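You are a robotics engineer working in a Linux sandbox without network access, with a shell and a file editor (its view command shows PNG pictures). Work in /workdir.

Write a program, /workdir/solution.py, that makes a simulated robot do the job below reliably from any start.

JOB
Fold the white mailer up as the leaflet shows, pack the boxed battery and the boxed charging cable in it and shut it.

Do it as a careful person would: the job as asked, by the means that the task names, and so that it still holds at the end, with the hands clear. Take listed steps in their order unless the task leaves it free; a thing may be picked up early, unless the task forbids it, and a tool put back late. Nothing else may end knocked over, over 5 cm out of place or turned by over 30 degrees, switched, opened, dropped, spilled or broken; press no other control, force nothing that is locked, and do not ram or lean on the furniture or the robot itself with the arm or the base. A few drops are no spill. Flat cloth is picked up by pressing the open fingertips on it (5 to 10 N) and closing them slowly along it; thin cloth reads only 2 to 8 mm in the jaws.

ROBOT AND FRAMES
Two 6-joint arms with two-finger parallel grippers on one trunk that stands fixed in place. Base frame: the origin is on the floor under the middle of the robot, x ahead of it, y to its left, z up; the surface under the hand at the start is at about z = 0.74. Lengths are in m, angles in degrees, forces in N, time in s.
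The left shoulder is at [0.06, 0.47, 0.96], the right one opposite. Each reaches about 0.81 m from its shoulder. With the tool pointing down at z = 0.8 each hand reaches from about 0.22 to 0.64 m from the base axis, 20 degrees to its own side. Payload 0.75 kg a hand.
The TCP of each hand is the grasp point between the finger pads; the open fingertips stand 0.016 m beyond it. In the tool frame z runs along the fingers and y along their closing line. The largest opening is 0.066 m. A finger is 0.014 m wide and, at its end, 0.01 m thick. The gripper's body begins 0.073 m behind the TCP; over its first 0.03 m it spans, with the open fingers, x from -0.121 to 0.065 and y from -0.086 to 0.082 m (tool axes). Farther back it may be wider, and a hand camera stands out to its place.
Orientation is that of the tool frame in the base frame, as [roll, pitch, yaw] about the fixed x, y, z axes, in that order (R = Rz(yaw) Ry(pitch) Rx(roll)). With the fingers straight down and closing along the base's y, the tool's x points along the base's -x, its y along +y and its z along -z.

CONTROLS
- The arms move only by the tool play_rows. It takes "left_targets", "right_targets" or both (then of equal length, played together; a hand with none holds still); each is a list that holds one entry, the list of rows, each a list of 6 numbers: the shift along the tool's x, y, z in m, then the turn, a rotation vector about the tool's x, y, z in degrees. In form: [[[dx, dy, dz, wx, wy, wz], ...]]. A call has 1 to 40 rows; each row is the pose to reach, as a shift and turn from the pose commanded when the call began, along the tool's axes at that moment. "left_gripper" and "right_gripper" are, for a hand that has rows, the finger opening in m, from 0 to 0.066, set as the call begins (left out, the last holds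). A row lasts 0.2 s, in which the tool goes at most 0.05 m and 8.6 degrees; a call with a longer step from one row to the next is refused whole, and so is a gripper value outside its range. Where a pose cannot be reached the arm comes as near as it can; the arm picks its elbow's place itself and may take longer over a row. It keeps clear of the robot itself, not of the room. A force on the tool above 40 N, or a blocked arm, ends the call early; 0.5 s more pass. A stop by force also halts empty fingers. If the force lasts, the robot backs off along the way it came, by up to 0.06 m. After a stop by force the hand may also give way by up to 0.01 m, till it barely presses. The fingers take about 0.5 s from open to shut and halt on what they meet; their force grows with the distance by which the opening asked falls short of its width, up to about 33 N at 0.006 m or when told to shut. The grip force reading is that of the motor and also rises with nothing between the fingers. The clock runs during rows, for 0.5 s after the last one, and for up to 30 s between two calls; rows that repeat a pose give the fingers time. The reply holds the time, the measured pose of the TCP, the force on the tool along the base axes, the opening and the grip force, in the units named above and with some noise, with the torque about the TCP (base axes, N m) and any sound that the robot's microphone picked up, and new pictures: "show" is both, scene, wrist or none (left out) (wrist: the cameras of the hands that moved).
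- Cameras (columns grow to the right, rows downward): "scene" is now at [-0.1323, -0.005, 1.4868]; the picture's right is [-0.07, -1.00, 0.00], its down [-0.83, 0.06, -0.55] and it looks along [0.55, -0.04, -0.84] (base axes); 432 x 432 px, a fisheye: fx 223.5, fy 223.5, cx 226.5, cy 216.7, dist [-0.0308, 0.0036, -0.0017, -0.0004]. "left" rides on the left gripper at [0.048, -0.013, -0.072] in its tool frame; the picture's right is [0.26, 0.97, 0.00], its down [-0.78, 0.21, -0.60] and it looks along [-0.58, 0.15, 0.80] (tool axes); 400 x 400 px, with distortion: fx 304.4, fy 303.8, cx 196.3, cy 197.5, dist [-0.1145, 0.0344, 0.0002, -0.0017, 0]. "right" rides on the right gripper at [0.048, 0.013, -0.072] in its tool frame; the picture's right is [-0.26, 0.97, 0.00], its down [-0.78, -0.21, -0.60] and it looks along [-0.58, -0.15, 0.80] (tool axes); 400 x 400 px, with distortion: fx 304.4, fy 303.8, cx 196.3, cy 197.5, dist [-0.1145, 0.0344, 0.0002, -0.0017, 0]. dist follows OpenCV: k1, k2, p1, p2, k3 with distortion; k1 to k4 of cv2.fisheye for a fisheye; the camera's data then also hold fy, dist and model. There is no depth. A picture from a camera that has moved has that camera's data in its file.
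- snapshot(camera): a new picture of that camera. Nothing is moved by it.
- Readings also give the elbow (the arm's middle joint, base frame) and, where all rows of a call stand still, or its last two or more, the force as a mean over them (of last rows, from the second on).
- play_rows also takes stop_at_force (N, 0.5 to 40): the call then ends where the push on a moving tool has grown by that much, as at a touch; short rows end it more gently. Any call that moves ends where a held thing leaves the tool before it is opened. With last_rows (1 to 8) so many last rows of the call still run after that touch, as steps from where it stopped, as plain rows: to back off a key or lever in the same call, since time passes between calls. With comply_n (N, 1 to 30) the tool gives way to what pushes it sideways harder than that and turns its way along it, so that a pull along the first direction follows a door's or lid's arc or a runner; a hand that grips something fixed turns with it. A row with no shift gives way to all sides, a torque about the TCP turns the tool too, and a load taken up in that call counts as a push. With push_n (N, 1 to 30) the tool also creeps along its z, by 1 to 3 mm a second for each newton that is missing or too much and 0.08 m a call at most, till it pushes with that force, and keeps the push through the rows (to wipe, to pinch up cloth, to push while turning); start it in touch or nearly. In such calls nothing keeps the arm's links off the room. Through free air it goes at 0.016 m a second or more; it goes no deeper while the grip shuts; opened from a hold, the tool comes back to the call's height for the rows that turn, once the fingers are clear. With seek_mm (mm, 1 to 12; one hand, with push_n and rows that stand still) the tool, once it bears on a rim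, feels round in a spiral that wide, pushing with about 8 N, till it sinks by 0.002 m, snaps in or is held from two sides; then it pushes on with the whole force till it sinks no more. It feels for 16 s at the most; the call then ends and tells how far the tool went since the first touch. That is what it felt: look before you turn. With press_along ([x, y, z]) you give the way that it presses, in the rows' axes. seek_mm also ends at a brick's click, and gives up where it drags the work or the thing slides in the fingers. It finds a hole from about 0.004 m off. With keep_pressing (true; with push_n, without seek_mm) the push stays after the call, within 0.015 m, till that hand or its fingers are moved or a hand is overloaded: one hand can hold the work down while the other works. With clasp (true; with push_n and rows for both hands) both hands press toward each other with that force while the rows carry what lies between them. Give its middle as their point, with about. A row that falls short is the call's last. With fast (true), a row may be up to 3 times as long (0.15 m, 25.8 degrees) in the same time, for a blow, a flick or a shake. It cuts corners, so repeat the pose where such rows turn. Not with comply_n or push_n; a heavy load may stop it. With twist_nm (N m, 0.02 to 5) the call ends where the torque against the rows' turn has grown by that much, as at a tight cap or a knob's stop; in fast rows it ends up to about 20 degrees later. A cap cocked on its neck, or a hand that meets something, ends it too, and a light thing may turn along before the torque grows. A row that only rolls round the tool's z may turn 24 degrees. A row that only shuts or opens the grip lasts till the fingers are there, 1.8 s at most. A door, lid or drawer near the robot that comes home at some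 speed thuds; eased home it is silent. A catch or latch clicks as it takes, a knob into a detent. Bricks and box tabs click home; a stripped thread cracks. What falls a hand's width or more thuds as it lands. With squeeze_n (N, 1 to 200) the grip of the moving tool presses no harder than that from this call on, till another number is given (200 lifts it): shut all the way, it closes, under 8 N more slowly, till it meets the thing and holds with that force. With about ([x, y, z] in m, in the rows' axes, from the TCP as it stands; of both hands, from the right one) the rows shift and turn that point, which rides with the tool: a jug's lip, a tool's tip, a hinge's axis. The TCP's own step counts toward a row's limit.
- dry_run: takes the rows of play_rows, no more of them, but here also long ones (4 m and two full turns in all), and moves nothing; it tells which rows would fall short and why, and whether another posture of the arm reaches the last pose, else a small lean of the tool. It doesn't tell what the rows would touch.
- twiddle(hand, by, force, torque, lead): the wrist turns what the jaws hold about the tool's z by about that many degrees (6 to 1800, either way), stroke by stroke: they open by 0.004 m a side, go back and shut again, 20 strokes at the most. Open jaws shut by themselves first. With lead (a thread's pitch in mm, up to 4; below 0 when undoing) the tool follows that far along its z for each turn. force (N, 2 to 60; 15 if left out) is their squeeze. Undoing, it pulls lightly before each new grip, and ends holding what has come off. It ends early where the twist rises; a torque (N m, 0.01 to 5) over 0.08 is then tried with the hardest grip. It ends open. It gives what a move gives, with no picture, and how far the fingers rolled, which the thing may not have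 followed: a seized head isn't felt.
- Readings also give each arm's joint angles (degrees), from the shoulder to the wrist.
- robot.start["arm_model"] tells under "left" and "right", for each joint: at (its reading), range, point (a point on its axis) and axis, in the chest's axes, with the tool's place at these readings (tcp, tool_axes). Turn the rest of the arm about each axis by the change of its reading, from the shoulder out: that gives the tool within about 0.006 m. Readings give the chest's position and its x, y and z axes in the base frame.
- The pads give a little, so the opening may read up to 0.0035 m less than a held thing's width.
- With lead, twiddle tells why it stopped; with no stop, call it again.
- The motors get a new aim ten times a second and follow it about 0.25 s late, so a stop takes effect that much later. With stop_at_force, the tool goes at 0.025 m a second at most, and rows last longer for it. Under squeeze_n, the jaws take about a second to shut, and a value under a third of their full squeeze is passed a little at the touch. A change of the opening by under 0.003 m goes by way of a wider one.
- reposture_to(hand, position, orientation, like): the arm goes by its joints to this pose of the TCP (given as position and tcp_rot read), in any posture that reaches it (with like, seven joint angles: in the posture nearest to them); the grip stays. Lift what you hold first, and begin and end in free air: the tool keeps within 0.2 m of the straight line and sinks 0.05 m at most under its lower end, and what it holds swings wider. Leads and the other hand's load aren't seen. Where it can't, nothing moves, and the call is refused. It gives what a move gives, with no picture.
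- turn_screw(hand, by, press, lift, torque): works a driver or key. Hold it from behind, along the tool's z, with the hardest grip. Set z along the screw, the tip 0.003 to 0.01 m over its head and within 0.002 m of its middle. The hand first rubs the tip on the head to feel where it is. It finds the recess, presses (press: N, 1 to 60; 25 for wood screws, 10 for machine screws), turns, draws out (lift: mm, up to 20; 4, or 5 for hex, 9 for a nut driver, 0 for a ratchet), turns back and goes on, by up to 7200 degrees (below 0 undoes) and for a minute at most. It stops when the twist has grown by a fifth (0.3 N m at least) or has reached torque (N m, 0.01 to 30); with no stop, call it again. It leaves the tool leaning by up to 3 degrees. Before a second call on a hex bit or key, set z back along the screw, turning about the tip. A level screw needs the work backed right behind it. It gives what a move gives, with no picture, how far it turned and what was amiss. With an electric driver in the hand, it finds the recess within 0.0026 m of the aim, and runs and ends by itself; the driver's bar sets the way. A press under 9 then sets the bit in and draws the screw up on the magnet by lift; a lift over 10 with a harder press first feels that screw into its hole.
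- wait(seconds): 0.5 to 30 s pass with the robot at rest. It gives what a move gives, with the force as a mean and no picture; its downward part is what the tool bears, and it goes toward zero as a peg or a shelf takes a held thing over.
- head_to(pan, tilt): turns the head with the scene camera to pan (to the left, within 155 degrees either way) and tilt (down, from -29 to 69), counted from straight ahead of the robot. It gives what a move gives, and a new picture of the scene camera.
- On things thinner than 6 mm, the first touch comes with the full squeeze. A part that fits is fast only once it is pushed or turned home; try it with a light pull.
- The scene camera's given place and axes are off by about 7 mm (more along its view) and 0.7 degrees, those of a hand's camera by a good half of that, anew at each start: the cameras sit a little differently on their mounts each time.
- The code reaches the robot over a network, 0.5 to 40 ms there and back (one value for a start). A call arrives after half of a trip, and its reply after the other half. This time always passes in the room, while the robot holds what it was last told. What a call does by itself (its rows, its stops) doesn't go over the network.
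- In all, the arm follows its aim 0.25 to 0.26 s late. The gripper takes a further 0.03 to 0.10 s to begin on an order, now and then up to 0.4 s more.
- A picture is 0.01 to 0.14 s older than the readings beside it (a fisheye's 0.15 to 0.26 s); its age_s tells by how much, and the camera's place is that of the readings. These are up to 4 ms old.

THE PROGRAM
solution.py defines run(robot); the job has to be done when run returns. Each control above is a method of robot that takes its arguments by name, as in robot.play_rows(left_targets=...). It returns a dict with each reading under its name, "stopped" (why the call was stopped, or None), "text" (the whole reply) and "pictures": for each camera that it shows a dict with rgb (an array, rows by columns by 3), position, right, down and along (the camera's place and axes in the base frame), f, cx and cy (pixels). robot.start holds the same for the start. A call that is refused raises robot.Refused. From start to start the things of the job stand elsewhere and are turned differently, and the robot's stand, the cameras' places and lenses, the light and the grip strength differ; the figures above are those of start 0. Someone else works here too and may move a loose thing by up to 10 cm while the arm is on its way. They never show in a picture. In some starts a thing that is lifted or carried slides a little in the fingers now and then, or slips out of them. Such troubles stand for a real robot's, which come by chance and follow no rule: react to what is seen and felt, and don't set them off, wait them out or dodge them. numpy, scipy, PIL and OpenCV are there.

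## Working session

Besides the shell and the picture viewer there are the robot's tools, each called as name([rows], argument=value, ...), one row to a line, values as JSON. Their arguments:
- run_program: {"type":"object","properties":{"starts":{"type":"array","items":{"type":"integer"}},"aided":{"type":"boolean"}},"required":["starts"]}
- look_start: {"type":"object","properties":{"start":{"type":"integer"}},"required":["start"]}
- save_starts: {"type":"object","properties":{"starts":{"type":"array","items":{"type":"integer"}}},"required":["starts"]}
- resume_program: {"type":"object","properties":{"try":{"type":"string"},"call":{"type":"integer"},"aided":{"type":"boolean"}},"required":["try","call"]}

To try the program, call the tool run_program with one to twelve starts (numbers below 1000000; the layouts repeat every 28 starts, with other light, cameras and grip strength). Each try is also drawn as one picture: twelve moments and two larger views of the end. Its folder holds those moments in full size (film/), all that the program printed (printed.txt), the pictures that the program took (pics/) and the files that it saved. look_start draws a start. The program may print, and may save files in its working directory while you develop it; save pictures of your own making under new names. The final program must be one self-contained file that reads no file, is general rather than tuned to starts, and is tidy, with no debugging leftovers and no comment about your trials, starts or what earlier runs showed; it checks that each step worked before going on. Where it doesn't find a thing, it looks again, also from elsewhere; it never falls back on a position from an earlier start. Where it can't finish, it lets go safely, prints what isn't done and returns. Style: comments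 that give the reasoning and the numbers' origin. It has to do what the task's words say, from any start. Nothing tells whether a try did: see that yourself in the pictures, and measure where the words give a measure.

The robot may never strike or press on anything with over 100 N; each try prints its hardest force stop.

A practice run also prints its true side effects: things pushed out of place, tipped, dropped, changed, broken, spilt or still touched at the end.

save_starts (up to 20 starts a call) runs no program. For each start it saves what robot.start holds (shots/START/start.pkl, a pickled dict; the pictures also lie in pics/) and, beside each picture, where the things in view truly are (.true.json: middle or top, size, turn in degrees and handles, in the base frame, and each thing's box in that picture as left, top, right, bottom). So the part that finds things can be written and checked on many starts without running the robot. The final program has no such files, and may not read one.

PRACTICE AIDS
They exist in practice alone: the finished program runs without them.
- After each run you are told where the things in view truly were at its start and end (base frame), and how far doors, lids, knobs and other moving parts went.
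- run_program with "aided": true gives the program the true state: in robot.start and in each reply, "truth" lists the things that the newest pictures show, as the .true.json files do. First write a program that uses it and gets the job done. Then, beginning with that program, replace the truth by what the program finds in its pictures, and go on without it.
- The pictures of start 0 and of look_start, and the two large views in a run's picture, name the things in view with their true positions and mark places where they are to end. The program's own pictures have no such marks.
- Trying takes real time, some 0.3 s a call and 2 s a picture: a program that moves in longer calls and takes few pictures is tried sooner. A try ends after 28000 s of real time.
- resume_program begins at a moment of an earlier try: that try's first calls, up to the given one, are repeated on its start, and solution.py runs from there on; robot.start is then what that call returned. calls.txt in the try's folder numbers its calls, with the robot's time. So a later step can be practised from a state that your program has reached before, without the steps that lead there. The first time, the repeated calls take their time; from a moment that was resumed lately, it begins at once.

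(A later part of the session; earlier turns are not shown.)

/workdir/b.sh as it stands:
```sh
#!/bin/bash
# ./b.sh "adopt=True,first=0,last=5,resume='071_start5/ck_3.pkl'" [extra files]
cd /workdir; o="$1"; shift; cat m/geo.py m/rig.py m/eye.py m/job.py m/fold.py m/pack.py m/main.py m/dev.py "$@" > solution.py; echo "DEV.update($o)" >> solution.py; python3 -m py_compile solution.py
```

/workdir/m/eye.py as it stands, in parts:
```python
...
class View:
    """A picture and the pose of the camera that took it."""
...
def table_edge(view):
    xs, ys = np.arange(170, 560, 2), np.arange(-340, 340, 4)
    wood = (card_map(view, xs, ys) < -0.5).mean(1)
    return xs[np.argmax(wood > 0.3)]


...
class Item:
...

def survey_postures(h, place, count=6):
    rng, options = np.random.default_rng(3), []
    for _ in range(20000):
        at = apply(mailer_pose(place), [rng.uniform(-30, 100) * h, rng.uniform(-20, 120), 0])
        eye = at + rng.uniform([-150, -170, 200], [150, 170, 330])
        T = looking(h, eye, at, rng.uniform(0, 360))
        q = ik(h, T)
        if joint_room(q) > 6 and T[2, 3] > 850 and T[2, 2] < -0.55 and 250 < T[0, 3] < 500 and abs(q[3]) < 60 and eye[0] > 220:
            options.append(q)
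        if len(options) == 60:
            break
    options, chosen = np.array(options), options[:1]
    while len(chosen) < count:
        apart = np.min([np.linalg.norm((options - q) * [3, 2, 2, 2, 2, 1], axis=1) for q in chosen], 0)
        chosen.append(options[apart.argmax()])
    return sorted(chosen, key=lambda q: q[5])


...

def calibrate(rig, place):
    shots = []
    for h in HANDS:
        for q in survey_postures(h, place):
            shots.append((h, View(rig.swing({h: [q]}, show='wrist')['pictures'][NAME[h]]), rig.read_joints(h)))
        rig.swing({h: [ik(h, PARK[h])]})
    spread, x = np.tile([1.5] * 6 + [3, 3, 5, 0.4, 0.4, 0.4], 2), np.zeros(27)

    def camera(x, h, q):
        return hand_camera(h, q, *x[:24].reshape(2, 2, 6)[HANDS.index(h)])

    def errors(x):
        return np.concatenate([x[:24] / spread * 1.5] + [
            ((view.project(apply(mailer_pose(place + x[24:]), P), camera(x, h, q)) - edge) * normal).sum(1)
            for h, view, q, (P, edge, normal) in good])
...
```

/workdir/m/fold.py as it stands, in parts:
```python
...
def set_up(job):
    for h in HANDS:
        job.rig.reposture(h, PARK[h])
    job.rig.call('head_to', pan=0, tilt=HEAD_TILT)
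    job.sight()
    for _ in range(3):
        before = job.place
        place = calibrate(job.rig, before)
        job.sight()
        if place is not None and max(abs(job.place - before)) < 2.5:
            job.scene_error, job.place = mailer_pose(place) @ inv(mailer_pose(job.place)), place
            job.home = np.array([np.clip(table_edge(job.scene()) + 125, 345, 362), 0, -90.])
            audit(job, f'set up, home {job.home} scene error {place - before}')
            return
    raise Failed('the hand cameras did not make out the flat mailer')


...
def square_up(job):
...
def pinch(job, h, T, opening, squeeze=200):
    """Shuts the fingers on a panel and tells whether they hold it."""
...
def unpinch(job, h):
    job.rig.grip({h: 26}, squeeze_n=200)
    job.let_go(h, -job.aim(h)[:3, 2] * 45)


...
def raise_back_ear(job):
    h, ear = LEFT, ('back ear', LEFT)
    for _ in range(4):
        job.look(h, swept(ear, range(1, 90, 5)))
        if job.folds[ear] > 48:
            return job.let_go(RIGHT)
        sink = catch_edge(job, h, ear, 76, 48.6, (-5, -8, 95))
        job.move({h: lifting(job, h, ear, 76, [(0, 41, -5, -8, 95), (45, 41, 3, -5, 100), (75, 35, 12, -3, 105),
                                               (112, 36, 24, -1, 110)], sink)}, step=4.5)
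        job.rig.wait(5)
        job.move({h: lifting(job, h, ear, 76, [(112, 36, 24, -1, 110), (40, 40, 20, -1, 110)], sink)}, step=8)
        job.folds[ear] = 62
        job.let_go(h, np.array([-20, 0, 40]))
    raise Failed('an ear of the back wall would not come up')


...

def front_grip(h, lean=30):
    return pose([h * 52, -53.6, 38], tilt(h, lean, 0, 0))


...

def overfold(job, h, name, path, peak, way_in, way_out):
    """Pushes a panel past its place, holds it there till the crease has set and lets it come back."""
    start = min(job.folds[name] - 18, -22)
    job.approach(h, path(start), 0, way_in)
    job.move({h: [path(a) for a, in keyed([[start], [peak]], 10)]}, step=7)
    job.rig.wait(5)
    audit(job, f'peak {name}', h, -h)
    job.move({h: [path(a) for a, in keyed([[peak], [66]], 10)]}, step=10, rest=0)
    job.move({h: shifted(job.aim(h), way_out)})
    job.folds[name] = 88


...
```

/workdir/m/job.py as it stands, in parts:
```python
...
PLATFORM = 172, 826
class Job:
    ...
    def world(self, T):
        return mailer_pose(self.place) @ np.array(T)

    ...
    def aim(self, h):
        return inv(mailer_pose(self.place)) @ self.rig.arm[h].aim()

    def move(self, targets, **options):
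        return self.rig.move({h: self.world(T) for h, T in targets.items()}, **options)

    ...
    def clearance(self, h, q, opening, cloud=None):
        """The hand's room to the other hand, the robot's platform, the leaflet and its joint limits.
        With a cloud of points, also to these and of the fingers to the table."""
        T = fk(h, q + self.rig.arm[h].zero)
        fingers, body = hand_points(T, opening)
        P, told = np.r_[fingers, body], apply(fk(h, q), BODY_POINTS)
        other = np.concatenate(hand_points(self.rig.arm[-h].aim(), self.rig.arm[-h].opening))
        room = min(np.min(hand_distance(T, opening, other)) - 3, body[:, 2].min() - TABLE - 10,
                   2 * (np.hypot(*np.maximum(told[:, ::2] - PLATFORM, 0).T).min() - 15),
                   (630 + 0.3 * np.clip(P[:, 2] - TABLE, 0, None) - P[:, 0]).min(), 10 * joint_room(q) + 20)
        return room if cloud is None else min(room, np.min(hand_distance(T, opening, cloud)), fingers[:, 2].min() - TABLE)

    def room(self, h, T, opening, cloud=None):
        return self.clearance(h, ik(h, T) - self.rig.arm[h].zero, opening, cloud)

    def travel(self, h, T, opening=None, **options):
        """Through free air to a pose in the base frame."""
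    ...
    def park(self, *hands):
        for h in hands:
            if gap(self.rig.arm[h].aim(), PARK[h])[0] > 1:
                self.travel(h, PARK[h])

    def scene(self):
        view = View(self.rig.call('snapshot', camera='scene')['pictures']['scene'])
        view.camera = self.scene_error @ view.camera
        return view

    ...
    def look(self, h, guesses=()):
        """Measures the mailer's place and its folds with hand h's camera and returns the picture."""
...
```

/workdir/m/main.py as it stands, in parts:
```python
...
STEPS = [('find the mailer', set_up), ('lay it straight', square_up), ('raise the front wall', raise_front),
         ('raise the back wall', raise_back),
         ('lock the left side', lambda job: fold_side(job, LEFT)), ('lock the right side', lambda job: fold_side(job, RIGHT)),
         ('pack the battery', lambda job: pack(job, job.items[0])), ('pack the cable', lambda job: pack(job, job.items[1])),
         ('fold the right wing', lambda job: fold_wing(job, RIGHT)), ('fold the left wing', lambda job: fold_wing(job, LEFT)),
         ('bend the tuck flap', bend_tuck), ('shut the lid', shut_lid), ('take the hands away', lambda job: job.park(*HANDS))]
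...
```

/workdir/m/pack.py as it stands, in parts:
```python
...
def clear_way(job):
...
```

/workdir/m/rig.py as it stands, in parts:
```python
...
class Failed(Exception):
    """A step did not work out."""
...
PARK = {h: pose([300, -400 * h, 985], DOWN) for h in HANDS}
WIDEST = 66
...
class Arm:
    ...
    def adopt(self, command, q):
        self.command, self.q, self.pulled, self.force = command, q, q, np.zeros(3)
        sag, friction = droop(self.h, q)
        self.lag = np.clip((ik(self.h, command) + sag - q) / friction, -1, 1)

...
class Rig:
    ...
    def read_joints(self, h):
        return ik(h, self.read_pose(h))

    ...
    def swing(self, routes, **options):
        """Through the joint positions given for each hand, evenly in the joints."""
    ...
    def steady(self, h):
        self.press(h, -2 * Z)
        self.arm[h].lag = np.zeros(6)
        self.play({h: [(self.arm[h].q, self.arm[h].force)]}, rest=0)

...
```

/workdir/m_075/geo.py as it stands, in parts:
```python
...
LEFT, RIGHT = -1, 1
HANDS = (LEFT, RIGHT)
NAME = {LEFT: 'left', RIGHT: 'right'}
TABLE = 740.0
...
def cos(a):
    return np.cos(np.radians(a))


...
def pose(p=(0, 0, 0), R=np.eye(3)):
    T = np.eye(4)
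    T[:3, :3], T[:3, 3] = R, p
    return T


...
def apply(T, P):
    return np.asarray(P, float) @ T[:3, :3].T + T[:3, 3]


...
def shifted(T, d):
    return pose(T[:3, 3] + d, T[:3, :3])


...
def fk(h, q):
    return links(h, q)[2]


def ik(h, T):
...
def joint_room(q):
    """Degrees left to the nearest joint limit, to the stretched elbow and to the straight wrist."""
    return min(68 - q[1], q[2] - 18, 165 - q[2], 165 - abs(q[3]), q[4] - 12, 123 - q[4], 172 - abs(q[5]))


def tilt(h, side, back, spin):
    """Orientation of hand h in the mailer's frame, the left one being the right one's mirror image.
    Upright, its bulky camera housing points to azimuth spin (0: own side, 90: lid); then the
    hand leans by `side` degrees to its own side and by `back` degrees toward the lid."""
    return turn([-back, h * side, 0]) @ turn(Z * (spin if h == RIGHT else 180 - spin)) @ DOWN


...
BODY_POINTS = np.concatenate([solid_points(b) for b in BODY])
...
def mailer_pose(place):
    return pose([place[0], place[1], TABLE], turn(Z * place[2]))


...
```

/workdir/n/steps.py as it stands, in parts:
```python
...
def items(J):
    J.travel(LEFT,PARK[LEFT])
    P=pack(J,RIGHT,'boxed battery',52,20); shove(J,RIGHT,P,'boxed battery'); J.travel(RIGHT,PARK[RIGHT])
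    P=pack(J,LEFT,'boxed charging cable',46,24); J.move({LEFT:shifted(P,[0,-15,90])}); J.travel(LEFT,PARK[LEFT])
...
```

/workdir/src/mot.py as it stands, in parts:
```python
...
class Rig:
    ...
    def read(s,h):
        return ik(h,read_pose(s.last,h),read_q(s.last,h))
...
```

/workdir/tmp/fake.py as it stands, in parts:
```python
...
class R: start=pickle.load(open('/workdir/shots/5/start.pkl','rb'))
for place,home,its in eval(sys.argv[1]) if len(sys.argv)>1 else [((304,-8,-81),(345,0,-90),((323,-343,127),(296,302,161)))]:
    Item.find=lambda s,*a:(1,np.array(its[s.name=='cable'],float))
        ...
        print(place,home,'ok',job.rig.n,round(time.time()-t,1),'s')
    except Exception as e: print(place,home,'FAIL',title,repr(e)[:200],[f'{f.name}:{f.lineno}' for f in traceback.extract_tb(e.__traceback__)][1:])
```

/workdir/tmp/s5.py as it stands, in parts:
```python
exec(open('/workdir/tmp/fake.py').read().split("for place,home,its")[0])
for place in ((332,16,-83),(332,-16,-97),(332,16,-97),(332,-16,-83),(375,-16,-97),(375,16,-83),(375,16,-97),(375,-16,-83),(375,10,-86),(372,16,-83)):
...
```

```bash
cd /workdir; export OMP_NUM_THREADS=1; cat > tmp/s6.py <<'E'
exec(open('/workdir/tmp/fake.py').read().split("for place,home,its")[0])
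say=lambda *a:0
its=((400,-343,127),(396,302,161)); Item.find=lambda s,*a:(1,np.array(its[s.name=='cable'],float))
for place in eval(sys.argv[1]):
    job=Job(R); job.home=np.array((355,0,-90.)); job.place=np.array(place,float); job.folds.update({'front':86,('back ear',-1):62})
    for h in HANDS: job.rig.arm[h].q=ik(h,PARK[h]); job.rig.arm[h].adopt(PARK[h],ik(h,PARK[h]))
    out=[]
    def check_hands(rig,paths,grip):
        for h,p in paths.items():
            for q,_ in p:
                w[0]=min(w[0],joint_room(q)); w[1]=min(w[1],np.hypot(*np.maximum(apply(fk(h,q),BODY_POINTS)[:,::2]-PLATFORM,0).T).min())
    try:
        for k,(title,step) in list(enumerate(STEPS))[3:12]:
            w=[99,99]; step(job); out.append(f'{k}:{w[0]:.0f}/{w[1]:.0f}')
        print(place,'ok',*out)
    except Exception as e: print(place,*out,'FAIL',repr(e)[:200],[f'{f.name}:{f.lineno}' for f in traceback.extract_tb(e.__traceback__)][1:])
E
(python3 tmp/s6.py "[(315,0,-90),(325,0,-90),(325,15,-83),(325,-15,-97),(345,28,-90),(345,0,-77)]" > tmp/o1.txt &  python3 tmp/s6.py "[(377,0,-90),(368,15,-84),(368,-15,-96),(345,-28,-90),(345,0,-103),(325,15,-97)]" > tmp/o2.txt; wait); cat tmp/o1.txt tmp/o2.txt
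```

```text
(315, 0, -90) ok 3:7/24 4:7/2 5:8/2 6:16/6 7:20/6 8:16/87 9:16/87 10:19/1 11:19/43
(325, 0, -90) ok 3:8/32 4:8/6 5:9/6 6:15/15 7:21/15 8:17/96 9:17/96 10:18/1 11:18/48
(325, 15, -83) ok 3:6/20 4:4/0 5:3/13 6:14/11 7:21/10 8:26/99 9:8/83 10:15/1 11:20/51
(325, -15, -97) ok 3:6/39 4:3/13 5:4/0 6:17/11 7:21/16 8:8/83 9:26/99 10:12/1 11:12/47
(345, 28, -90) ok 3:7/51 4:10/26 5:10/26 6:7/25 7:19/25 8:22/99 9:20/99 10:18/1 11:18/62
(345, 0, -77) 3:7/27 FAIL Failed('the left hand cannot reach a pose') ['<lambda>:1629', 'fold_side:1267', 'fold_ears:1173', 'overfold:1157', 'move:814', 'move:392', 'joints:293']
(377, 0, -90) ok 3:7/82 4:14/58 5:14/58 6:10/52 7:19/52 8:25/99 9:25/99 10:11/11 11:11/90
(368, 15, -84) ok 3:9/61 4:12/31 5:8/47 6:9/53 7:22/26 8:20/99 9:17/99 10:13/11 11:8/84
(368, -15, -96) FAIL Failed('the left hand cannot reach a pose') ['raise_back:1108', 'pinch:1039', 'approach:879', 'travel:842', 'joints:293']
(345, -28, -90) ok 3:10/51 4:10/26 5:10/26 6:18/25 7:18/25 8:20/99 9:22/99 10:13/1 11:13/62
(345, 0, -103) FAIL Failed('the left hand cannot reach a pose') ['raise_back:1108', 'pinch:1039', 'approach:879', 'travel:842', 'joints:293']
(325, 15, -97) ok 3:5/39 4:4/13 5:0/0 6:11/11 7:18/16 8:8/83 9:25/99 10:15/1 11:15/47
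```

```bash
cd /workdir; export OMP_NUM_THREADS=1; python3 - <<'E'
s=open('m/fold.py').read()
a=s.index("def front_grip("); b=s.index("def overfold(")
s=s[:a]+'''def front_grip(h, x, lean):
    return pose([h * x, -53.6, 38], tilt(h, lean, 0, 0))


def hold_front(job, h, x=52, lean=30):
    T = front_grip(h, x, lean)
    for _ in range(3):
        if pinch(job, h, shifted(T, -Y * 46 * cos(job.folds['front'])), 30):
            job.move({h: T}, step=2)
            job.rig.steady(h)
            job.folds['front'] = 89
            return
        job.look(h)
    raise Failed('the fingers missed the front wall')


def bring_home(job):
    """Puts the mailer back in its working place if it has been moved."""
    def merit(option):
        h, T, cloud = option[0], front_grip(*option), job.cloud()
        return min(job.room(h, job.world(T), 30, cloud[cloud[:, 2] > TABLE + 65]), job.room(h, mailer_pose(job.home) @ T, 30))
    off = job.place - job.home
    slack = [35, 24, 11] if job.folds['wing', RIGHT] > 60 and off[0] < 0 else [15, 20, 9]
    if np.linalg.norm(off / slack) < 1 or job.folds['lid'] > 30:
        return
    if job.folds['front'] < 60:
        return square_up(job)
    clear_way(job)
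    h, x, lean = max(((h, x, lean) for h in HANDS for x, lean in ((52, 30), (52, 12), (24, 6))), key=merit)
    hold_front(job, h, x, lean)
    job.rig.move({h: [mailer_pose(place) @ job.aim(h) for place in np.linspace(job.place, job.home, 6)]}, step=5)
    job.place = job.home
    unpinch(job, h)
    job.park(h)


'''+s[b:]
s=s.replace("table_edge(job.scene()) + 125, 345, 362","table_edge(job.scene()) + 125, 350, 362")
s=s.replace("place = calibrate(job.rig, before)","place = calibrate(job)")
open('m/fold.py','w').write(s)
s=open('m/eye.py').read()
s=s.replace("def survey_postures(h, place, count=6):","def survey_postures(job, h, count=6):").replace("apply(mailer_pose(place), [rng.uniform(-30, 100)","apply(mailer_pose(job.place), [rng.uniform(-30, 100)")
s=s.replace("""        if joint_room(q) > 6 and T[2, 3] > 850 and T[2, 2] < -0.55 and 250 < T[0, 3] < 500 and abs(q[3]) < 60 and eye[0] > 220:
""","""        if (joint_room(q) > 6 and T[2, 3] > 850 and T[2, 2] < -0.55 and 250 < T[0, 3] < 500 and abs(q[3]) < 60 and eye[0] > 220
                and job.clearance(h, q, WIDEST) > 50):
""")
s=s.replace("""def calibrate(rig, place):
    shots = []
    for h in HANDS:
        for q in survey_postures(h, place):
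            shots.append((h, View(rig.swing({h: [q]}, show='wrist')['pictures'][NAME[h]]), rig.read_joints(h)))
        rig.swing({h: [ik(h, PARK[h])]})
""","""def calibrate(job):
    rig, place, shots = job.rig, job.place, []
    for h in HANDS:
        for q in survey_postures(job, h):
            shots.append((h, View(job.travel(h, fk(h, q), show='wrist')['pictures'][NAME[h]]), rig.read_joints(h)))
        job.park(h)
""")
open('m/eye.py','w').write(s)
E
./b.sh ""; cat tmp/fake2.py | head -20; cat > tmp/s7.py <<'E'
exec(open('/workdir/tmp/fake.py').read().split("for place,home,its")[0])
for place in [(304,-8,-81),(288,27,-111),(351,-7,-56),(405,-83,-123),(356,86,-102),(349,-92,-108),(280,-90,-60),(410,90,-60),(280,90,-125)]:
    job=Job(R); job.place=np.array(place,float); out=[]; t=time.time()
    for h in HANDS: job.rig.arm[h].q=ik(h,PARK[h]); job.rig.arm[h].adopt(PARK[h],ik(h,PARK[h]))
    def check_hands(rig,paths,grip):
        for h,p in paths.items():
            for q,_ in p:
                w[0]=min(w[0],fk(h,q)[2,3]); w[1]=min(w[1],np.hypot(*np.maximum(apply(fk(h,q),BODY_POINTS)[:,::2]-PLATFORM,0).T).min())
            w[2]+=len(p)
    for h in HANDS:
        w=[999,99,0]; qs=survey_postures(job,h)
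        for q in qs: job.travel(h,fk(h,q))
        job.park(h); out.append((np.round(w),np.std(qs,0).round()))
    print(place,*out,round(time.time()-t))
E
python3 tmp/s7.py
```

```text
exec(open('/workdir/tmp/fake.py').read().split("for place,home,its")[0])
Item.find=lambda s,*a:(1,np.array((400,-300*s.hand,0),float))
for d in ((60,50,10),(-40,-80,-15),(90,0,0),(0,100,0)):
  for folds in ({'front':86},{'front':86,'back':87,**side(1,90,90,90),**side(-1,90,90,90)}):
    job=Job(R); job.home=np.array((355,0,-90.)); job.place=job.home+d; job.folds.update(folds)
    for h in HANDS: job.rig.arm[h].q=ik(h,PARK[h]); job.rig.arm[h].adopt(PARK[h],ik(h,PARK[h]))
    Rig.reposture=lambda s,h,T:s.arm[h].adopt(T,s.arm[h].q)
    try: bring_home(job); job.look(1); hold_front(job,-1); withdraw(job); print(d,'ok',job.rig.n)
    except Exception as e: print(d,'FAIL',repr(e)[:200],[f'{f.name}:{f.lineno}' for f in traceback.extract_tb(e.__traceback__)][1:])
(304, -8, -81) (array([882.,  93., 143.]), array([ 15.,  20.,  36.,  33.,  27., 111.])) (array([835.,  59., 127.]), array([18., 17., 30., 35., 16., 95.])) 3
(288, 27, -111) (array([860.,  53., 146.]), array([ 16.,  18.,  29.,  31.,  26., 103.])) (array([881.,  94., 146.]), array([ 18.,  20.,  31.,  38.,  26., 117.])) 6
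(351, -7, -56) (array([851.,  97., 119.]), array([ 15.,  20.,  32.,  33.,  28., 108.])) (array([864.,  64., 138.]), array([ 17.,  14.,  27.,  38.,  26., 118.])) 5
(405, -83, -123) (array([889.,  88., 131.]), array([ 10.,  16.,  31.,  33.,  29., 119.])) (array([877.,  63., 142.]), array([ 19.,  19.,  29.,  36.,  30., 104.])) 3
(356, 86, -102) (array([860.,  94., 134.]), array([ 14.,  23.,  38.,  32.,  26., 123.])) (array([861.,  59., 146.]), array([ 15.,  12.,  24.,  40.,  27., 115.])) 3
(349, -92, -108) (array([863.,  58., 130.]), array([ 14.,  15.,  28.,  35.,  27., 106.])) (array([904.,  99., 134.]), array([ 19.,  25.,  39.,  36.,  30., 125.])) 3
(280, -90, -60) (array([842.,  48., 114.]), array([15., 21., 31., 39., 26., 93.])) (array([855.,  56., 139.]), array([ 18.,  22.,  36.,  31.,  27., 107.])) 3
(410, 90, -60) (array([827.,  68., 128.]), array([ 21.,  24.,  42.,  38.,  30., 101.])) (array([820.,  56., 117.]), array([ 14.,  14.,  22.,  38.,  24., 103.])) 3
(280, 90, -125) (array([860.,  85., 145.]), array([ 14.,  20.,  34.,  34.,  28., 122.])) (array([882.,  96., 119.]), array([13., 18., 33., 38., 30., 87.])) 3
```

```bash
cd /workdir; export OMP_NUM_THREADS=1; python3 tmp/fake2.py; python3 -c "
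print([28*k+l for k,l in zip((100,357,1234,5000,20000,35000,7,11,50,777,3333,12345),(0,1,6,8,12,13,17,19,5,9,16,18))])"; ls runs/077_start30 | head -60 | tr '\n' ' '
```

```text
(60, 50, 10) FAIL ValueError('zero-size array to reduction operation minimum which has no identity') ['bring_home:1149', 'merit:1141', 'room:834', 'clearance:831', 'min:3302', '_wrapreduction:86']
(60, 50, 10) ok 26
(-40, -80, -15) FAIL ValueError('zero-size array to reduction operation minimum which has no identity') ['bring_home:1149', 'merit:1141', 'room:834', 'clearance:831', 'min:3302', '_wrapreduction:86']
(-40, -80, -15) ok 26
(90, 0, 0) FAIL ValueError('zero-size array to reduction operation minimum which has no identity') ['bring_home:1149', 'merit:1141', 'room:834', 'clearance:831', 'min:3302', '_wrapreduction:86']
(90, 0, 0) ok 26
(0, 100, 0) FAIL ValueError('zero-size array to reduction operation minimum which has no identity') ['bring_home:1149', 'merit:1141', 'room:834', 'clearance:831', 'min:3302', '_wrapreduction:86']
(0, 100, 0) ok 26
[2800, 9997, 34558, 140008, 560012, 980013, 213, 327, 1405, 21765, 93340, 345678]
calls.txt ck_1.pkl ck_1.txt ck_10.pkl ck_10.txt ck_100.pkl ck_100.txt ck_11.pkl ck_11.txt ck_12.pkl ck_12.txt ck_2.pkl ck_2.txt ck_3.pkl ck_3.txt ck_4.pkl ck_4.txt ck_5.pkl ck_5.txt ck_6.pkl ck_6.txt ck_7.pkl ck_7.txt ck_8.pkl ck_8.txt ck_9.pkl ck_9.txt film film.png log.pkl looks.pkl out.txt pics printed.txt solution.py 
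```

```bash
cd /workdir; export OMP_NUM_THREADS=1; sed -i 's/np.min(hand_distance(T, opening, cloud)), fingers/np.min(hand_distance(T, opening, cloud), initial=room), fingers/' m/job.py; ./b.sh ""; sed -i "s/side(-1,90,90,90)}):/side(-1,90,90,90)},{'front':86,'back':87,**side(1,90,90,90),**side(-1,90,90,90),('wing',1):94,('wing',-1):94}):/; s/job.look(1); hold_front(job,-1); withdraw(job); //" tmp/fake2.py; python3 tmp/fake2.py; python3 tmp/fake.py | tail -1
```

```text
(60, 50, 10) ok 12
(60, 50, 10) ok 12
(60, 50, 10) ok 12
(-40, -80, -15) ok 12
(-40, -80, -15) ok 12
(-40, -80, -15) ok 12
(90, 0, 0) ok 12
(90, 0, 0) ok 12
(90, 0, 0) ok 12
(0, 100, 0) ok 12
(0, 100, 0) ok 12
(0, 100, 0) ok 12
(304, -8, -81) (345, 0, -90) ok 296 30.2 s
```

run_program(starts=[2800,9997,34558,140008,560012,980013,213,327,1405,21765,93340,345678])

```text
start 2800: the program ran to its end; ended at 1013 s after 396 calls; force stops 0; side effects: none; picture: runs/078_start2800/film.png
truly, at the start (base frame, m): white mailer middle [0.354, -0.003, 0.741], turned -66.0 degrees; boxed battery middle [0.414, -0.304, 0.748], turned -157.0 degrees; white mailer inside top [0.357, -0.002, 0.742], turned -66.0 degrees; boxed charging cable middle [0.39, 0.247, 0.749], turned -104.0 degrees; white mailer right front ear middle [0.326, -0.139, 0.741], turned to -0.0 degrees (shut 90.0, open 0.0); white mailer right outer wall middle [0.403, -0.113, 0.741], turned to -0.0 degrees (shut 90.0, open 0.0); white mailer right wall top middle [0.416, -0.141, 0.741], turned to 0.0 degrees (shut 90.0, open 0.0); white mailer front wall middle [0.279, -0.037, 0.741], turned to 0.0 degrees (shut 90.0, open 0.0); white mailer right inner wall middle [0.429, -0.169, 0.741], turned to 0.0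 degrees (shut 90.0, open 0.0); white mailer right back ear middle [0.473, -0.072, 0.741], turned to 0.0 degrees (shut 90.0, open 0.0); white mailer left outer wall middle [0.304, 0.106, 0.741], turned to -0.0 degrees (shut 90.0, open 0.0); white mailer left wall top middle [0.292, 0.135, 0.741], turned to 0.0 degrees (shut 90.0, open 0.0); white mailer left back ear middle [0.381, 0.132, 0.741], turned to 0.0 degrees (shut 90.0, open 0.0); white mailer left inner wall middle [0.279, 0.163, 0.741], turned to 0.0 degrees (shut 90.0, open 0.0); white mailer back wall middle [0.429, 0.031, 0.741], turned to -0.0 degrees (shut 90.0, open 0.0); white mailer left front ear middle [0.234, 0.065, 0.741], turned to -0.0 degrees (shut 90.0, open 0.0)
truly, at the end (base frame, m): white mailer middle [0.348, -0.007, 0.741], turned -87.0 degrees; boxed battery middle [0.355, -0.051, 0.75], turned 97.0 degrees; white mailer inside top [0.352, -0.007, 0.742], turned -87.0 degrees; boxed charging cable middle [0.349, 0.024, 0.751], turned 93.0 degrees; replacement screen middle [0.305, -0.483, 0.754], turned -90.0 degrees; purple phone middle [0.305, -0.575, 0.757], turned -90.0 degrees; pressure plate middle [0.465, -0.483, 0.757], turned -90.0 degrees; phone board middle [0.385, -0.575, 0.746], turned -90.0 degrees; folded blue t-shirt middle [0.405, 0.596, 0.769], turned -89.0 degrees; folded blue t-shirt middle [0.411, 0.588, 0.749], turned -91.0 degrees; foam pad middle [0.465, -0.575, 0.755], turned -90.0 degrees; bed pad middle [0.305, -0.667, 0.755], turned -90.0 degrees; white mailer right wall top middle [0.353, -0.096, 0.799], turned to 89.6 degrees (shut 90.0, open 0.0); white mailer left wall top middle [0.344, 0.081, 0.799], turned to 90.2 degrees (shut 90.0, open 0.0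); end stop middle [0.43, -0.669, 0.76], turned -90.0 degrees; white mailer right inner wall middle [0.352, -0.093, 0.771], turned to 89.7 degrees (shut 90.0, open 0.0)
truly, parts that move: white mailer right front ear turns from 90 (shut) to 0 (open) degrees: -0 at the start, -19.8 to 149 on the way, 89.5 at the end; white mailer right outer wall turns from 90 (shut) to 0 (open) degrees: -0 at the start, -3.7 to 90.5 on the way, 89.5 at the end; white mailer right wall top turns from 90 (shut) to 0 (open) degrees: 0 at the start, -0.9 to 103.3 on the way, 89.6 at the end; white mailer front wall turns from 90 (shut) to 0 (open) degrees: 0 at the start, 0 to 146.5 on the way, 89.5 at the end; white mailer right inner wall turns from 90 (shut) to 0 (open) degrees: 0 at the start, 0 to 109.2 on the way, 89.7 at the end; white mailer right back ear turns from 90 (shut) to 0 (open) degrees: 0 at the start, -19.5 to 148.9 on the way, 89.4 at the end; white mailer left outer wall turns from 90 (shut) to 0 (open) degrees: -0 at the start, -0.1 to 90.6 on the way, 89.5 at the end; white mailer left wall top turns from 90 (shut) to 0 (open) degrees: 0 at the start, -0.2 to 103.2 on the way, 90.2 at the end

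start 9997: the program ran to its end; ended at 1024 s after 397 calls; force stops 0; side effects: none; picture: runs/078_start9997/film.png
truly, at the start (base frame, m): white mailer middle [0.297, -0.115, 0.741], turned -110.0 degrees; boxed battery middle [0.449, -0.423, 0.748], turned -97.0 degrees; white mailer inside top [0.301, -0.116, 0.742], turned -110.0 degrees; boxed charging cable middle [0.31, 0.158, 0.749], turned 93.0 degrees; white mailer left inner wall middle [0.361, 0.056, 0.741], turned to 0.0 degrees (shut 90.0, open 0.0); white mailer left wall top middle [0.35, 0.027, 0.741], turned to 0.0 degrees (shut 90.0, open 0.0); white mailer left outer wall middle [0.339, -0.002, 0.741], turned to -0.0 degrees (shut 90.0, open 0.0); white mailer left back ear middle [0.412, -0.038, 0.741], turned to 0.0 degrees (shut 90.0, open 0.0); white mailer left front ear middle [0.26, 0.018, 0.741], turned to -0.0 degrees (shut 90.0, open 0.0); white mailer left lid wing middle [0.489, -0.075, 0.741], turned to 0.0 degrees (shut 90.0, open 0.0); white mailer front wall middle [0.22, -0.086, 0.741], turned to 0.0 degrees (shut 90.0, open 0.0); white mailer back wall middle [0.375, -0.144, 0.741], turned to -0.0 degrees (shut 90.0, open 0.0); white mailer right lid wing middle [0.416, -0.27, 0.741], turned to 0.0 degrees (shut 90.0, open 0.0); white mailer right back ear middle [0.334, -0.248, 0.741], turned to 0.0 degrees (shut 90.0, open 0.0); white mailer lid middle [0.451, -0.172, 0.741], turned to -0.0 degrees (shut 90.0, open 0.0); white mailer right inner wall middle [0.234, -0.286, 0.741], turned to 0.0 degrees (shut 90.0, open 0.0)
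truly, at the end (base frame, m): white mailer middle [0.345, -0.01, 0.741], turned -87.0 degrees; boxed battery middle [0.353, -0.053, 0.75], turned 96.0 degrees; white mailer inside top [0.349, -0.009, 0.742], turned -87.0 degrees; boxed charging cable middle [0.348, 0.02, 0.751], turned -87.0 degrees; folded blue t-shirt middle [0.405, 0.496, 0.769], turned -89.0 degrees; folded blue t-shirt middle [0.411, 0.488, 0.749], turned -91.0 degrees; replacement screen middle [0.305, -0.583, 0.754], turned -90.0 degrees; pressure plate middle [0.465, -0.583, 0.757], turned -90.0 degrees; white mailer right wall top middle [0.349, -0.098, 0.799], turned to 91.1 degrees (shut 90.0, open 0.0); purple phone middle [0.305, -0.675, 0.757], turned -90.0 degrees; white mailer left wall top middle [0.341, 0.079, 0.799], turned to 90.5 degrees (shut 90.0, open 0.0); phone board middle [0.385, -0.675, 0.746], turned -90.0 degrees; white mailer right inner wall middle [0.349, -0.095, 0.77], turned to 88.1 degrees (shut 90.0, open 0.0); white mailer right lid wing middle [0.351, -0.09, 0.777], turned to 95.7 degrees (shut 90.0, open 0.0); white mailer right back ear middle [0.38, -0.097, 0.77], turned to 89.5 degrees (shut 90.0, open 0.0); white mailer left outer wall middle [0.341, 0.081, 0.77], turned to 89.5 degrees (shut 90.0, open 0.0)
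truly, parts that move: white mailer left inner wall turns from 90 (shut) to 0 (open) degrees: 0 at the start, 0 to 107.7 on the way, 88.8 at the end; white mailer left wall top turns from 90 (shut) to 0 (open) degrees: 0 at the start, 0 to 103.1 on the way, 90.5 at the end; white mailer left outer wall turns from 90 (shut) to 0 (open) degrees: -0 at the start, -0 to 90.5 on the way, 89.5 at the end; white mailer left back ear turns from 90 (shut) to 0 (open) degrees: 0 at the start, -70.2 to 148.5 on the way, 89.4 at the end; white mailer left front ear turns from 90 (shut) to 0 (open) degrees: -0 at the start, -26.7 to 148.5 on the way, 89.5 at the end; white mailer left lid wing turns from 90 (shut) to 0 (open) degrees: 0 at the start, 0 to 159.4 on the way, 93.3 at the end; white mailer front wall turns from 90 (shut) to 0 (open) degrees: 0 at the start, 0 to 148.9 on the way, 90 at the end; white mailer back wall turns from 90 (shut) to 0 (open) degrees: -0 at the start, -0.2 to 102.8 on the way, 87.1 at the end

start 34558: the program ran to its end; ended at 1003 s after 395 calls; force stops 0; side effects: none; picture: runs/078_start34558/film.png
truly, at the start (base frame, m): white mailer middle [0.333, -0.018, 0.741], turned -74.0 degrees; boxed battery middle [0.557, -0.361, 0.748], turned 66.0 degrees; white mailer inside top [0.337, -0.017, 0.742], turned -74.0 degrees; boxed charging cable middle [0.316, 0.289, 0.749], turned 64.0 degrees; white mailer right wall top middle [0.375, -0.163, 0.741], turned to 0.0 degrees (shut 90.0, open 0.0); white mailer right outer wall middle [0.366, -0.133, 0.741], turned to -0.0 degrees (shut 90.0, open 0.0); white mailer right inner wall middle [0.383, -0.193, 0.741], turned to 0.0 degrees (shut 90.0, open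 0.0); white mailer right back ear middle [0.442, -0.103, 0.741], turned to 0.0 degrees (shut 90.0, open 0.0); white mailer right front ear middle [0.286, -0.147, 0.741], turned to -0.0 degrees (shut 90.0, open 0.0); white mailer right lid wing middle [0.521, -0.073, 0.741], turned to 0.0 degrees (shut 90.0, open 0.0); white mailer back wall middle [0.413, 0.005, 0.741], turned to -0.0 degrees (shut 90.0, open 0.0); white mailer front wall middle [0.254, -0.04, 0.741], turned to 0.0 degrees (shut 90.0, open 0.0); white mailer left outer wall middle [0.301, 0.098, 0.741], turned to -0.0 degrees (shut 90.0, open 0.0); white mailer left back ear middle [0.381, 0.112, 0.741], turned to 0.0 degrees (shut 90.0, open 0.0); white mailer left wall top middle [0.292, 0.128, 0.741], turned to 0.0 degrees (shut 90.0, open 0.0); white mailer lid middle [0.491, 0.027, 0.741], turned to -0.0 degrees (shut 90.0, open 0.0)
truly, at the end (base frame, m): white mailer middle [0.349, -0.004, 0.741], turned -87.0 degrees; boxed battery middle [0.356, -0.05, 0.75], turned 98.0 degrees; white mailer inside top [0.353, -0.004, 0.742], turned -87.0 degrees; boxed charging cable middle [0.348, 0.028, 0.751], turned -87.0 degrees; replacement screen middle [0.355, -0.533, 0.754], turned -90.0 degrees; folded blue t-shirt middle [0.455, 0.546, 0.769], turned -89.0 degrees; folded blue t-shirt middle [0.461, 0.538, 0.749], turned -91.0 degrees; purple phone middle [0.355, -0.625, 0.757], turned -90.0 degrees; pressure plate middle [0.515, -0.533, 0.757], turned -90.0 degrees; phone board middle [0.435, -0.625, 0.746], turned -90.0 degrees; white mailer right wall top middle [0.354, -0.093, 0.799], turned to 88.2 degrees (shut 90.0, open 0.0); white mailer left wall top middle [0.344, 0.084, 0.799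], turned to 88.8 degrees (shut 90.0, open 0.0); white mailer right inner wall middle [0.353, -0.09, 0.771], turned to 91.0 degrees (shut 90.0, open 0.0); white mailer right lid wing middle [0.356, -0.084, 0.777], turned to 95.4 degrees (shut 90.0, open 0.0); white mailer left outer wall middle [0.344, 0.087, 0.77], turned to 89.5 degrees (shut 90.0, open 0.0); foam pad middle [0.515, -0.625, 0.755], turned -90.0 degrees
truly, parts that move: white mailer right wall top turns from 90 (shut) to 0 (open) degrees: 0 at the start, -1 to 102.9 on the way, 88.2 at the end; white mailer right outer wall turns from 90 (shut) to 0 (open) degrees: -0 at the start, -4.2 to 90.5 on the way, 89.5 at the end; white mailer right inner wall turns from 90 (shut) to 0 (open) degrees: 0 at the start, 0 to 104.4 on the way, 91 at the end; white mailer right back ear turns from 90 (shut) to 0 (open) degrees: 0 at the start, -20.3 to 149.9 on the way, 89.4 at the end; white mailer right front ear turns from 90 (shut) to 0 (open) degrees: -0 at the start, -17.9 to 148.5 on the way, 89.5 at the end; white mailer right lid wing turns from 90 (shut) to 0 (open) degrees: 0 at the start, 0 to 163.1 on the way, 95.4 at the end; white mailer back wall turns from 90 (shut) to 0 (open) degrees: -0 at the start, -0.2 to 102.2 on the way, 86.7 at the end; white mailer front wall turns from 90 (shut) to 0 (open) degrees: 0 at the start, 0 to 145.9 on the way, 88.9 at the end

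start 140008: the program ran to its end; ended at 1017 s after 399 calls; force stops 0; side effects: none; picture: runs/078_start140008/film.png
truly, at the start (base frame, m): white mailer middle [0.337, -0.063, 0.741], turned -89.0 degrees; boxed battery middle [0.456, -0.395, 0.748], turned -55.0 degrees; white mailer inside top [0.341, -0.063, 0.742], turned -89.0 degrees; boxed charging cable middle [0.355, 0.252, 0.749], turned -154.0 degrees; white mailer left wall top middle [0.335, 0.088, 0.741], turned to 0.0 degrees (shut 90.0, open 0.0); white mailer left outer wall middle [0.336, 0.057, 0.741], turned to -0.0 degrees (shut 90.0, open 0.0); white mailer left inner wall middle [0.335, 0.119, 0.741], turned to 0.0 degrees (shut 90.0, open 0.0); white mailer left back ear middle [0.417, 0.05, 0.741], turned to 0.0 degrees (shut 90.0, open 0.0); white mailer left front ear middle [0.255, 0.048, 0.741], turned to -0.0 degrees (shut 90.0, open 0.0); white mailer right wall top middle [0.34, -0.214, 0.741], turned to 0.0 degrees (shut 90.0, open 0.0); white mailer right inner wall middle [0.34, -0.245, 0.741], turned to 0.0 degrees (shut 90.0, open 0.0); white mailer right outer wall middle [0.339, -0.183, 0.741], turned to -0.0 degrees (shut 90.0, open 0.0); white mailer right back ear middle [0.42, -0.174, 0.741], turned to 0.0 degrees (shut 90.0, open 0.0); white mailer right front ear middle [0.258, -0.176, 0.741], turned to -0.0 degrees (shut 90.0, open 0.0); white mailer back wall middle [0.42, -0.062, 0.741], turned to -0.0 degrees (shut 90.0, open 0.0); white mailer left lid wing middle [0.501, 0.043, 0.741], turned to 0.0 degrees (shut 90.0, open 0.0)
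truly, at the end (base frame, m): white mailer middle [0.336, -0.008, 0.741], turned -87.0 degrees; boxed battery middle [0.346, -0.052, 0.75], turned 98.0 degrees; white mailer inside top [0.34, -0.008, 0.742], turned -87.0 degrees; boxed charging cable middle [0.338, 0.023, 0.751], turned 94.0 degrees; replacement screen middle [0.305, -0.533, 0.754], turned -90.0 degrees; folded blue t-shirt middle [0.405, 0.546, 0.769], turned -89.0 degrees; folded blue t-shirt middle [0.411, 0.538, 0.749], turned -91.0 degrees; pressure plate middle [0.465, -0.533, 0.757], turned -90.0 degrees; purple phone middle [0.305, -0.625, 0.757], turned -90.0 degrees; phone board middle [0.385, -0.625, 0.746], turned -90.0 degrees; white mailer right wall top middle [0.341, -0.097, 0.799], turned to 89.9 degrees (shut 90.0, open 0.0); foam pad middle [0.465, -0.625, 0.755], turned -90.0 degrees; white mailer left wall top middle [0.331, 0.08, 0.799], turned to 88.5 degrees (shut 90.0, open 0.0); white mailer right inner wall middle [0.341, -0.094, 0.771], turned to 89.4 degrees (shut 90.0, open 0.0); white mailer right lid wing middle [0.342, -0.088, 0.778], turned to 96.1 degrees (shut 90.0, open 0.0); white mailer right back ear middle [0.372, -0.095, 0.769], turned to 89.5 degrees (shut 90.0, open 0.0)
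truly, parts that move: white mailer left wall top turns from 90 (shut) to 0 (open) degrees: 0 at the start, -0.2 to 103.3 on the way, 88.5 at the end; white mailer left outer wall turns from 90 (shut) to 0 (open) degrees: -0 at the start, -0 to 90.5 on the way, 89.5 at the end; white mailer left inner wall turns from 90 (shut) to 0 (open) degrees: 0 at the start, 0 to 107.9 on the way, 90.8 at the end; white mailer left back ear turns from 90 (shut) to 0 (open) degrees: 0 at the start, -72.5 to 147.3 on the way, 89.5 at the end; white mailer left front ear turns from 90 (shut) to 0 (open) degrees: -0 at the start, -26.2 to 149.6 on the way, 89.5 at the end; white mailer right wall top turns from 90 (shut) to 0 (open) degrees: 0 at the start, -1.4 to 103.1 on the way, 89.9 at the end; white mailer right inner wall turns from 90 (shut) to 0 (open) degrees: 0 at the start, 0 to 108 on the way, 89.4 at the end; white mailer right outer wall turns from 90 (shut) to 0 (open) degrees: -0 at the start, -2.9 to 90.5 on the way, 89.5 at the end

start 560012: the program ran to its end; ended at 1003 s after 378 calls; force stops 0; side effects: none; picture: runs/078_start560012/film.png
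truly, at the start (base frame, m): white mailer middle [0.297, 0.068, 0.741], turned -91.0 degrees; boxed battery middle [0.538, -0.212, 0.748], turned 123.0 degrees; white mailer inside top [0.301, 0.068, 0.742], turned -91.0 degrees; boxed charging cable middle [0.521, 0.329, 0.749], turned 27.0 degrees; white mailer left lid wing middle [0.465, 0.168, 0.741], turned to 0.0 degrees (shut 90.0, open 0.0); white mailer left back ear middle [0.381, 0.178, 0.741], turned to 0.0 degrees (shut 90.0, open 0.0); white mailer left inner wall middle [0.302, 0.25, 0.741], turned to 0.0 degrees (shut 90.0, open 0.0); white mailer left outer wall middle [0.3, 0.188, 0.741], turned to -0.0 degrees (shut 90.0, open 0.0); end stop middle [0.43, -0.619, 0.76], turned -90.0 degrees; bed pad middle [0.305, -0.617, 0.755], turned -90.0 degrees; end stop middle [0.498, -0.619, 0.76], turned -90.0 degrees; white mailer lid middle [0.461, 0.064, 0.741], turned to -0.0 degrees (shut 90.0, open 0.0); purple phone middle [0.305, -0.525, 0.757], turned -90.0 degrees; white mailer back wall middle [0.38, 0.066, 0.741], turned to -0.0 degrees (shut 90.0, open 0.0); white mailer tuck flap middle [0.539, 0.062, 0.741], turned to -0.0 degrees (shut 90.0, open 0.0); phone board middle [0.385, -0.525, 0.746], turned -90.0 degrees
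truly, at the end (base frame, m): white mailer middle [0.343, 0.002, 0.741], turned -88.0 degrees; boxed battery middle [0.343, -0.047, 0.75], turned 89.0 degrees; white mailer inside top [0.347, 0.002, 0.742], turned -88.0 degrees; boxed charging cable middle [0.344, 0.03, 0.751], turned -88.0 degrees; replacement screen middle [0.305, -0.433, 0.754], turned -90.0 degrees; purple phone middle [0.305, -0.525, 0.757], turned -90.0 degrees; pressure plate middle [0.465, -0.433, 0.757], turned -90.0 degrees; phone board middle [0.385, -0.525, 0.746], turned -90.0 degrees; foam pad middle [0.465, -0.525, 0.755], turned -90.0 degrees; bed pad middle [0.305, -0.617, 0.755], turned -90.0 degrees; end stop middle [0.43, -0.619, 0.76], turned -90.0 degrees; folded blue t-shirt middle [0.405, 0.646, 0.769], turned -89.0 degrees; folded blue t-shirt middle [0.411, 0.638, 0.749], turned -91.0 degrees; white mailer left wall top middle [0.34, 0.091, 0.799], turned to 88.4 degrees (shut 90.0, open 0.0); white mailer right wall top middle [0.345, -0.087, 0.799], turned to 89.3 degrees (shut 90.0, open 0.0); end stop middle [0.498, -0.619, 0.76], turned -90.0 degrees
truly, parts that move: white mailer left lid wing turns from 90 (shut) to 0 (open) degrees: 0 at the start, 0 to 163.2 on the way, 95.5 at the end; white mailer left back ear turns from 90 (shut) to 0 (open) degrees: 0 at the start, -70.8 to 147 on the way, 89.4 at the end; white mailer left inner wall turns from 90 (shut) to 0 (open) degrees: 0 at the start, 0 to 103.4 on the way, 90.9 at the end; white mailer left outer wall turns from 90 (shut) to 0 (open) degrees: -0 at the start, -0 to 90.6 on the way, 89.5 at the end; white mailer lid turns from 90 (shut) to 0 (open) degrees: -0 at the start, -1.8 to 94.3 on the way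, 94.3 at the end; white mailer back wall turns from 90 (shut) to 0 (open) degrees: -0 at the start, -0.1 to 101.1 on the way, 86 at the end; white mailer tuck flap turns from 90 (shut) to 0 (open) degrees: -0 at the start, -0.3 to 103.5 on the way, 84.8 at the end; white mailer left front ear turns from 90 (shut) to 0 (open) degrees: -0 at the start, -24.1 to 152.1 on the way, 89.5 at the end

start 980013: the program ran to its end; ended at 948 s after 368 calls; force stops 0; side effects: none; picture: runs/078_start980013/film.png
truly, at the start (base frame, m): white mailer middle [0.335, 0.02, 0.741], turned -86.0 degrees; boxed battery middle [0.378, -0.295, 0.748], turned -40.0 degrees; white mailer inside top [0.339, 0.02, 0.742], turned -86.0 degrees; boxed charging cable middle [0.254, 0.341, 0.749], turned 105.0 degrees; white mailer left outer wall middle [0.328, 0.14, 0.741], turned to -0.0 degrees (shut 90.0, open 0.0); white mailer left wall top middle [0.326, 0.171, 0.741], turned to 0.0 degrees (shut 90.0, open 0.0); white mailer left inner wall middle [0.324, 0.202, 0.741], turned to 0.0 degrees (shut 90.0, open 0.0); white mailer left back ear middle [0.409, 0.137, 0.741], turned to 0.0 degrees (shut 90.0, open 0.0); white mailer left front ear middle [0.248, 0.126, 0.741], turned to -0.0 degrees (shut 90.0, open 0.0); white mailer right outer wall middle [0.343, -0.1, 0.741], turned to -0.0 degrees (shut 90.0, open 0.0); white mailer right wall top middle [0.345, -0.131, 0.741], turned to 0.0 degrees (shut 90.0, open 0.0); white mailer right inner wall middle [0.347, -0.162, 0.741], turned to 0.0 degrees (shut 90.0, open 0.0); white mailer back wall middle [0.418, 0.025, 0.741], turned to -0.0 degrees (shut 90.0, open 0.0); white mailer front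 wall middle [0.253, 0.015, 0.741], turned to 0.0 degrees (shut 90.0, open 0.0); white mailer right front ear middle [0.262, -0.097, 0.741], turned to -0.0 degrees (shut 90.0, open 0.0); white mailer right back ear middle [0.423, -0.087, 0.741], turned to 0.0 degrees (shut 90.0, open 0.0)
truly, at the end (base frame, m): white mailer middle [0.329, -0.003, 0.741], turned -89.0 degrees; boxed battery middle [0.333, -0.048, 0.75], turned 90.0 degrees; white mailer inside top [0.333, -0.003, 0.742], turned -89.0 degrees; boxed charging cable middle [0.328, 0.026, 0.751], turned -88.0 degrees; replacement screen middle [0.305, -0.483, 0.754], turned -90.0 degrees; purple phone middle [0.305, -0.575, 0.757], turned -90.0 degrees; pressure plate middle [0.465, -0.483, 0.757], turned -90.0 degrees; phone board middle [0.385, -0.575, 0.746], turned -90.0 degrees; folded blue t-shirt middle [0.405, 0.596, 0.769], turned -89.0 degrees; folded blue t-shirt middle [0.411, 0.588, 0.749], turned -91.0 degrees; foam pad middle [0.465, -0.575, 0.755], turned -90.0 degrees; bed pad middle [0.305, -0.667, 0.755], turned -90.0 degrees; white mailer right wall top middle [0.331, -0.091, 0.799], turned to 91.4 degrees (shut 90.0, open 0.0); white mailer left wall top middle [0.327, 0.086, 0.799], turned to 91.3 degrees (shut 90.0, open 0.0); end stop middle [0.43, -0.669, 0.76], turned -90.0 degrees; white mailer left outer wall middle [0.327, 0.088, 0.77], turned to 89.5 degrees (shut 90.0, open 0.0)
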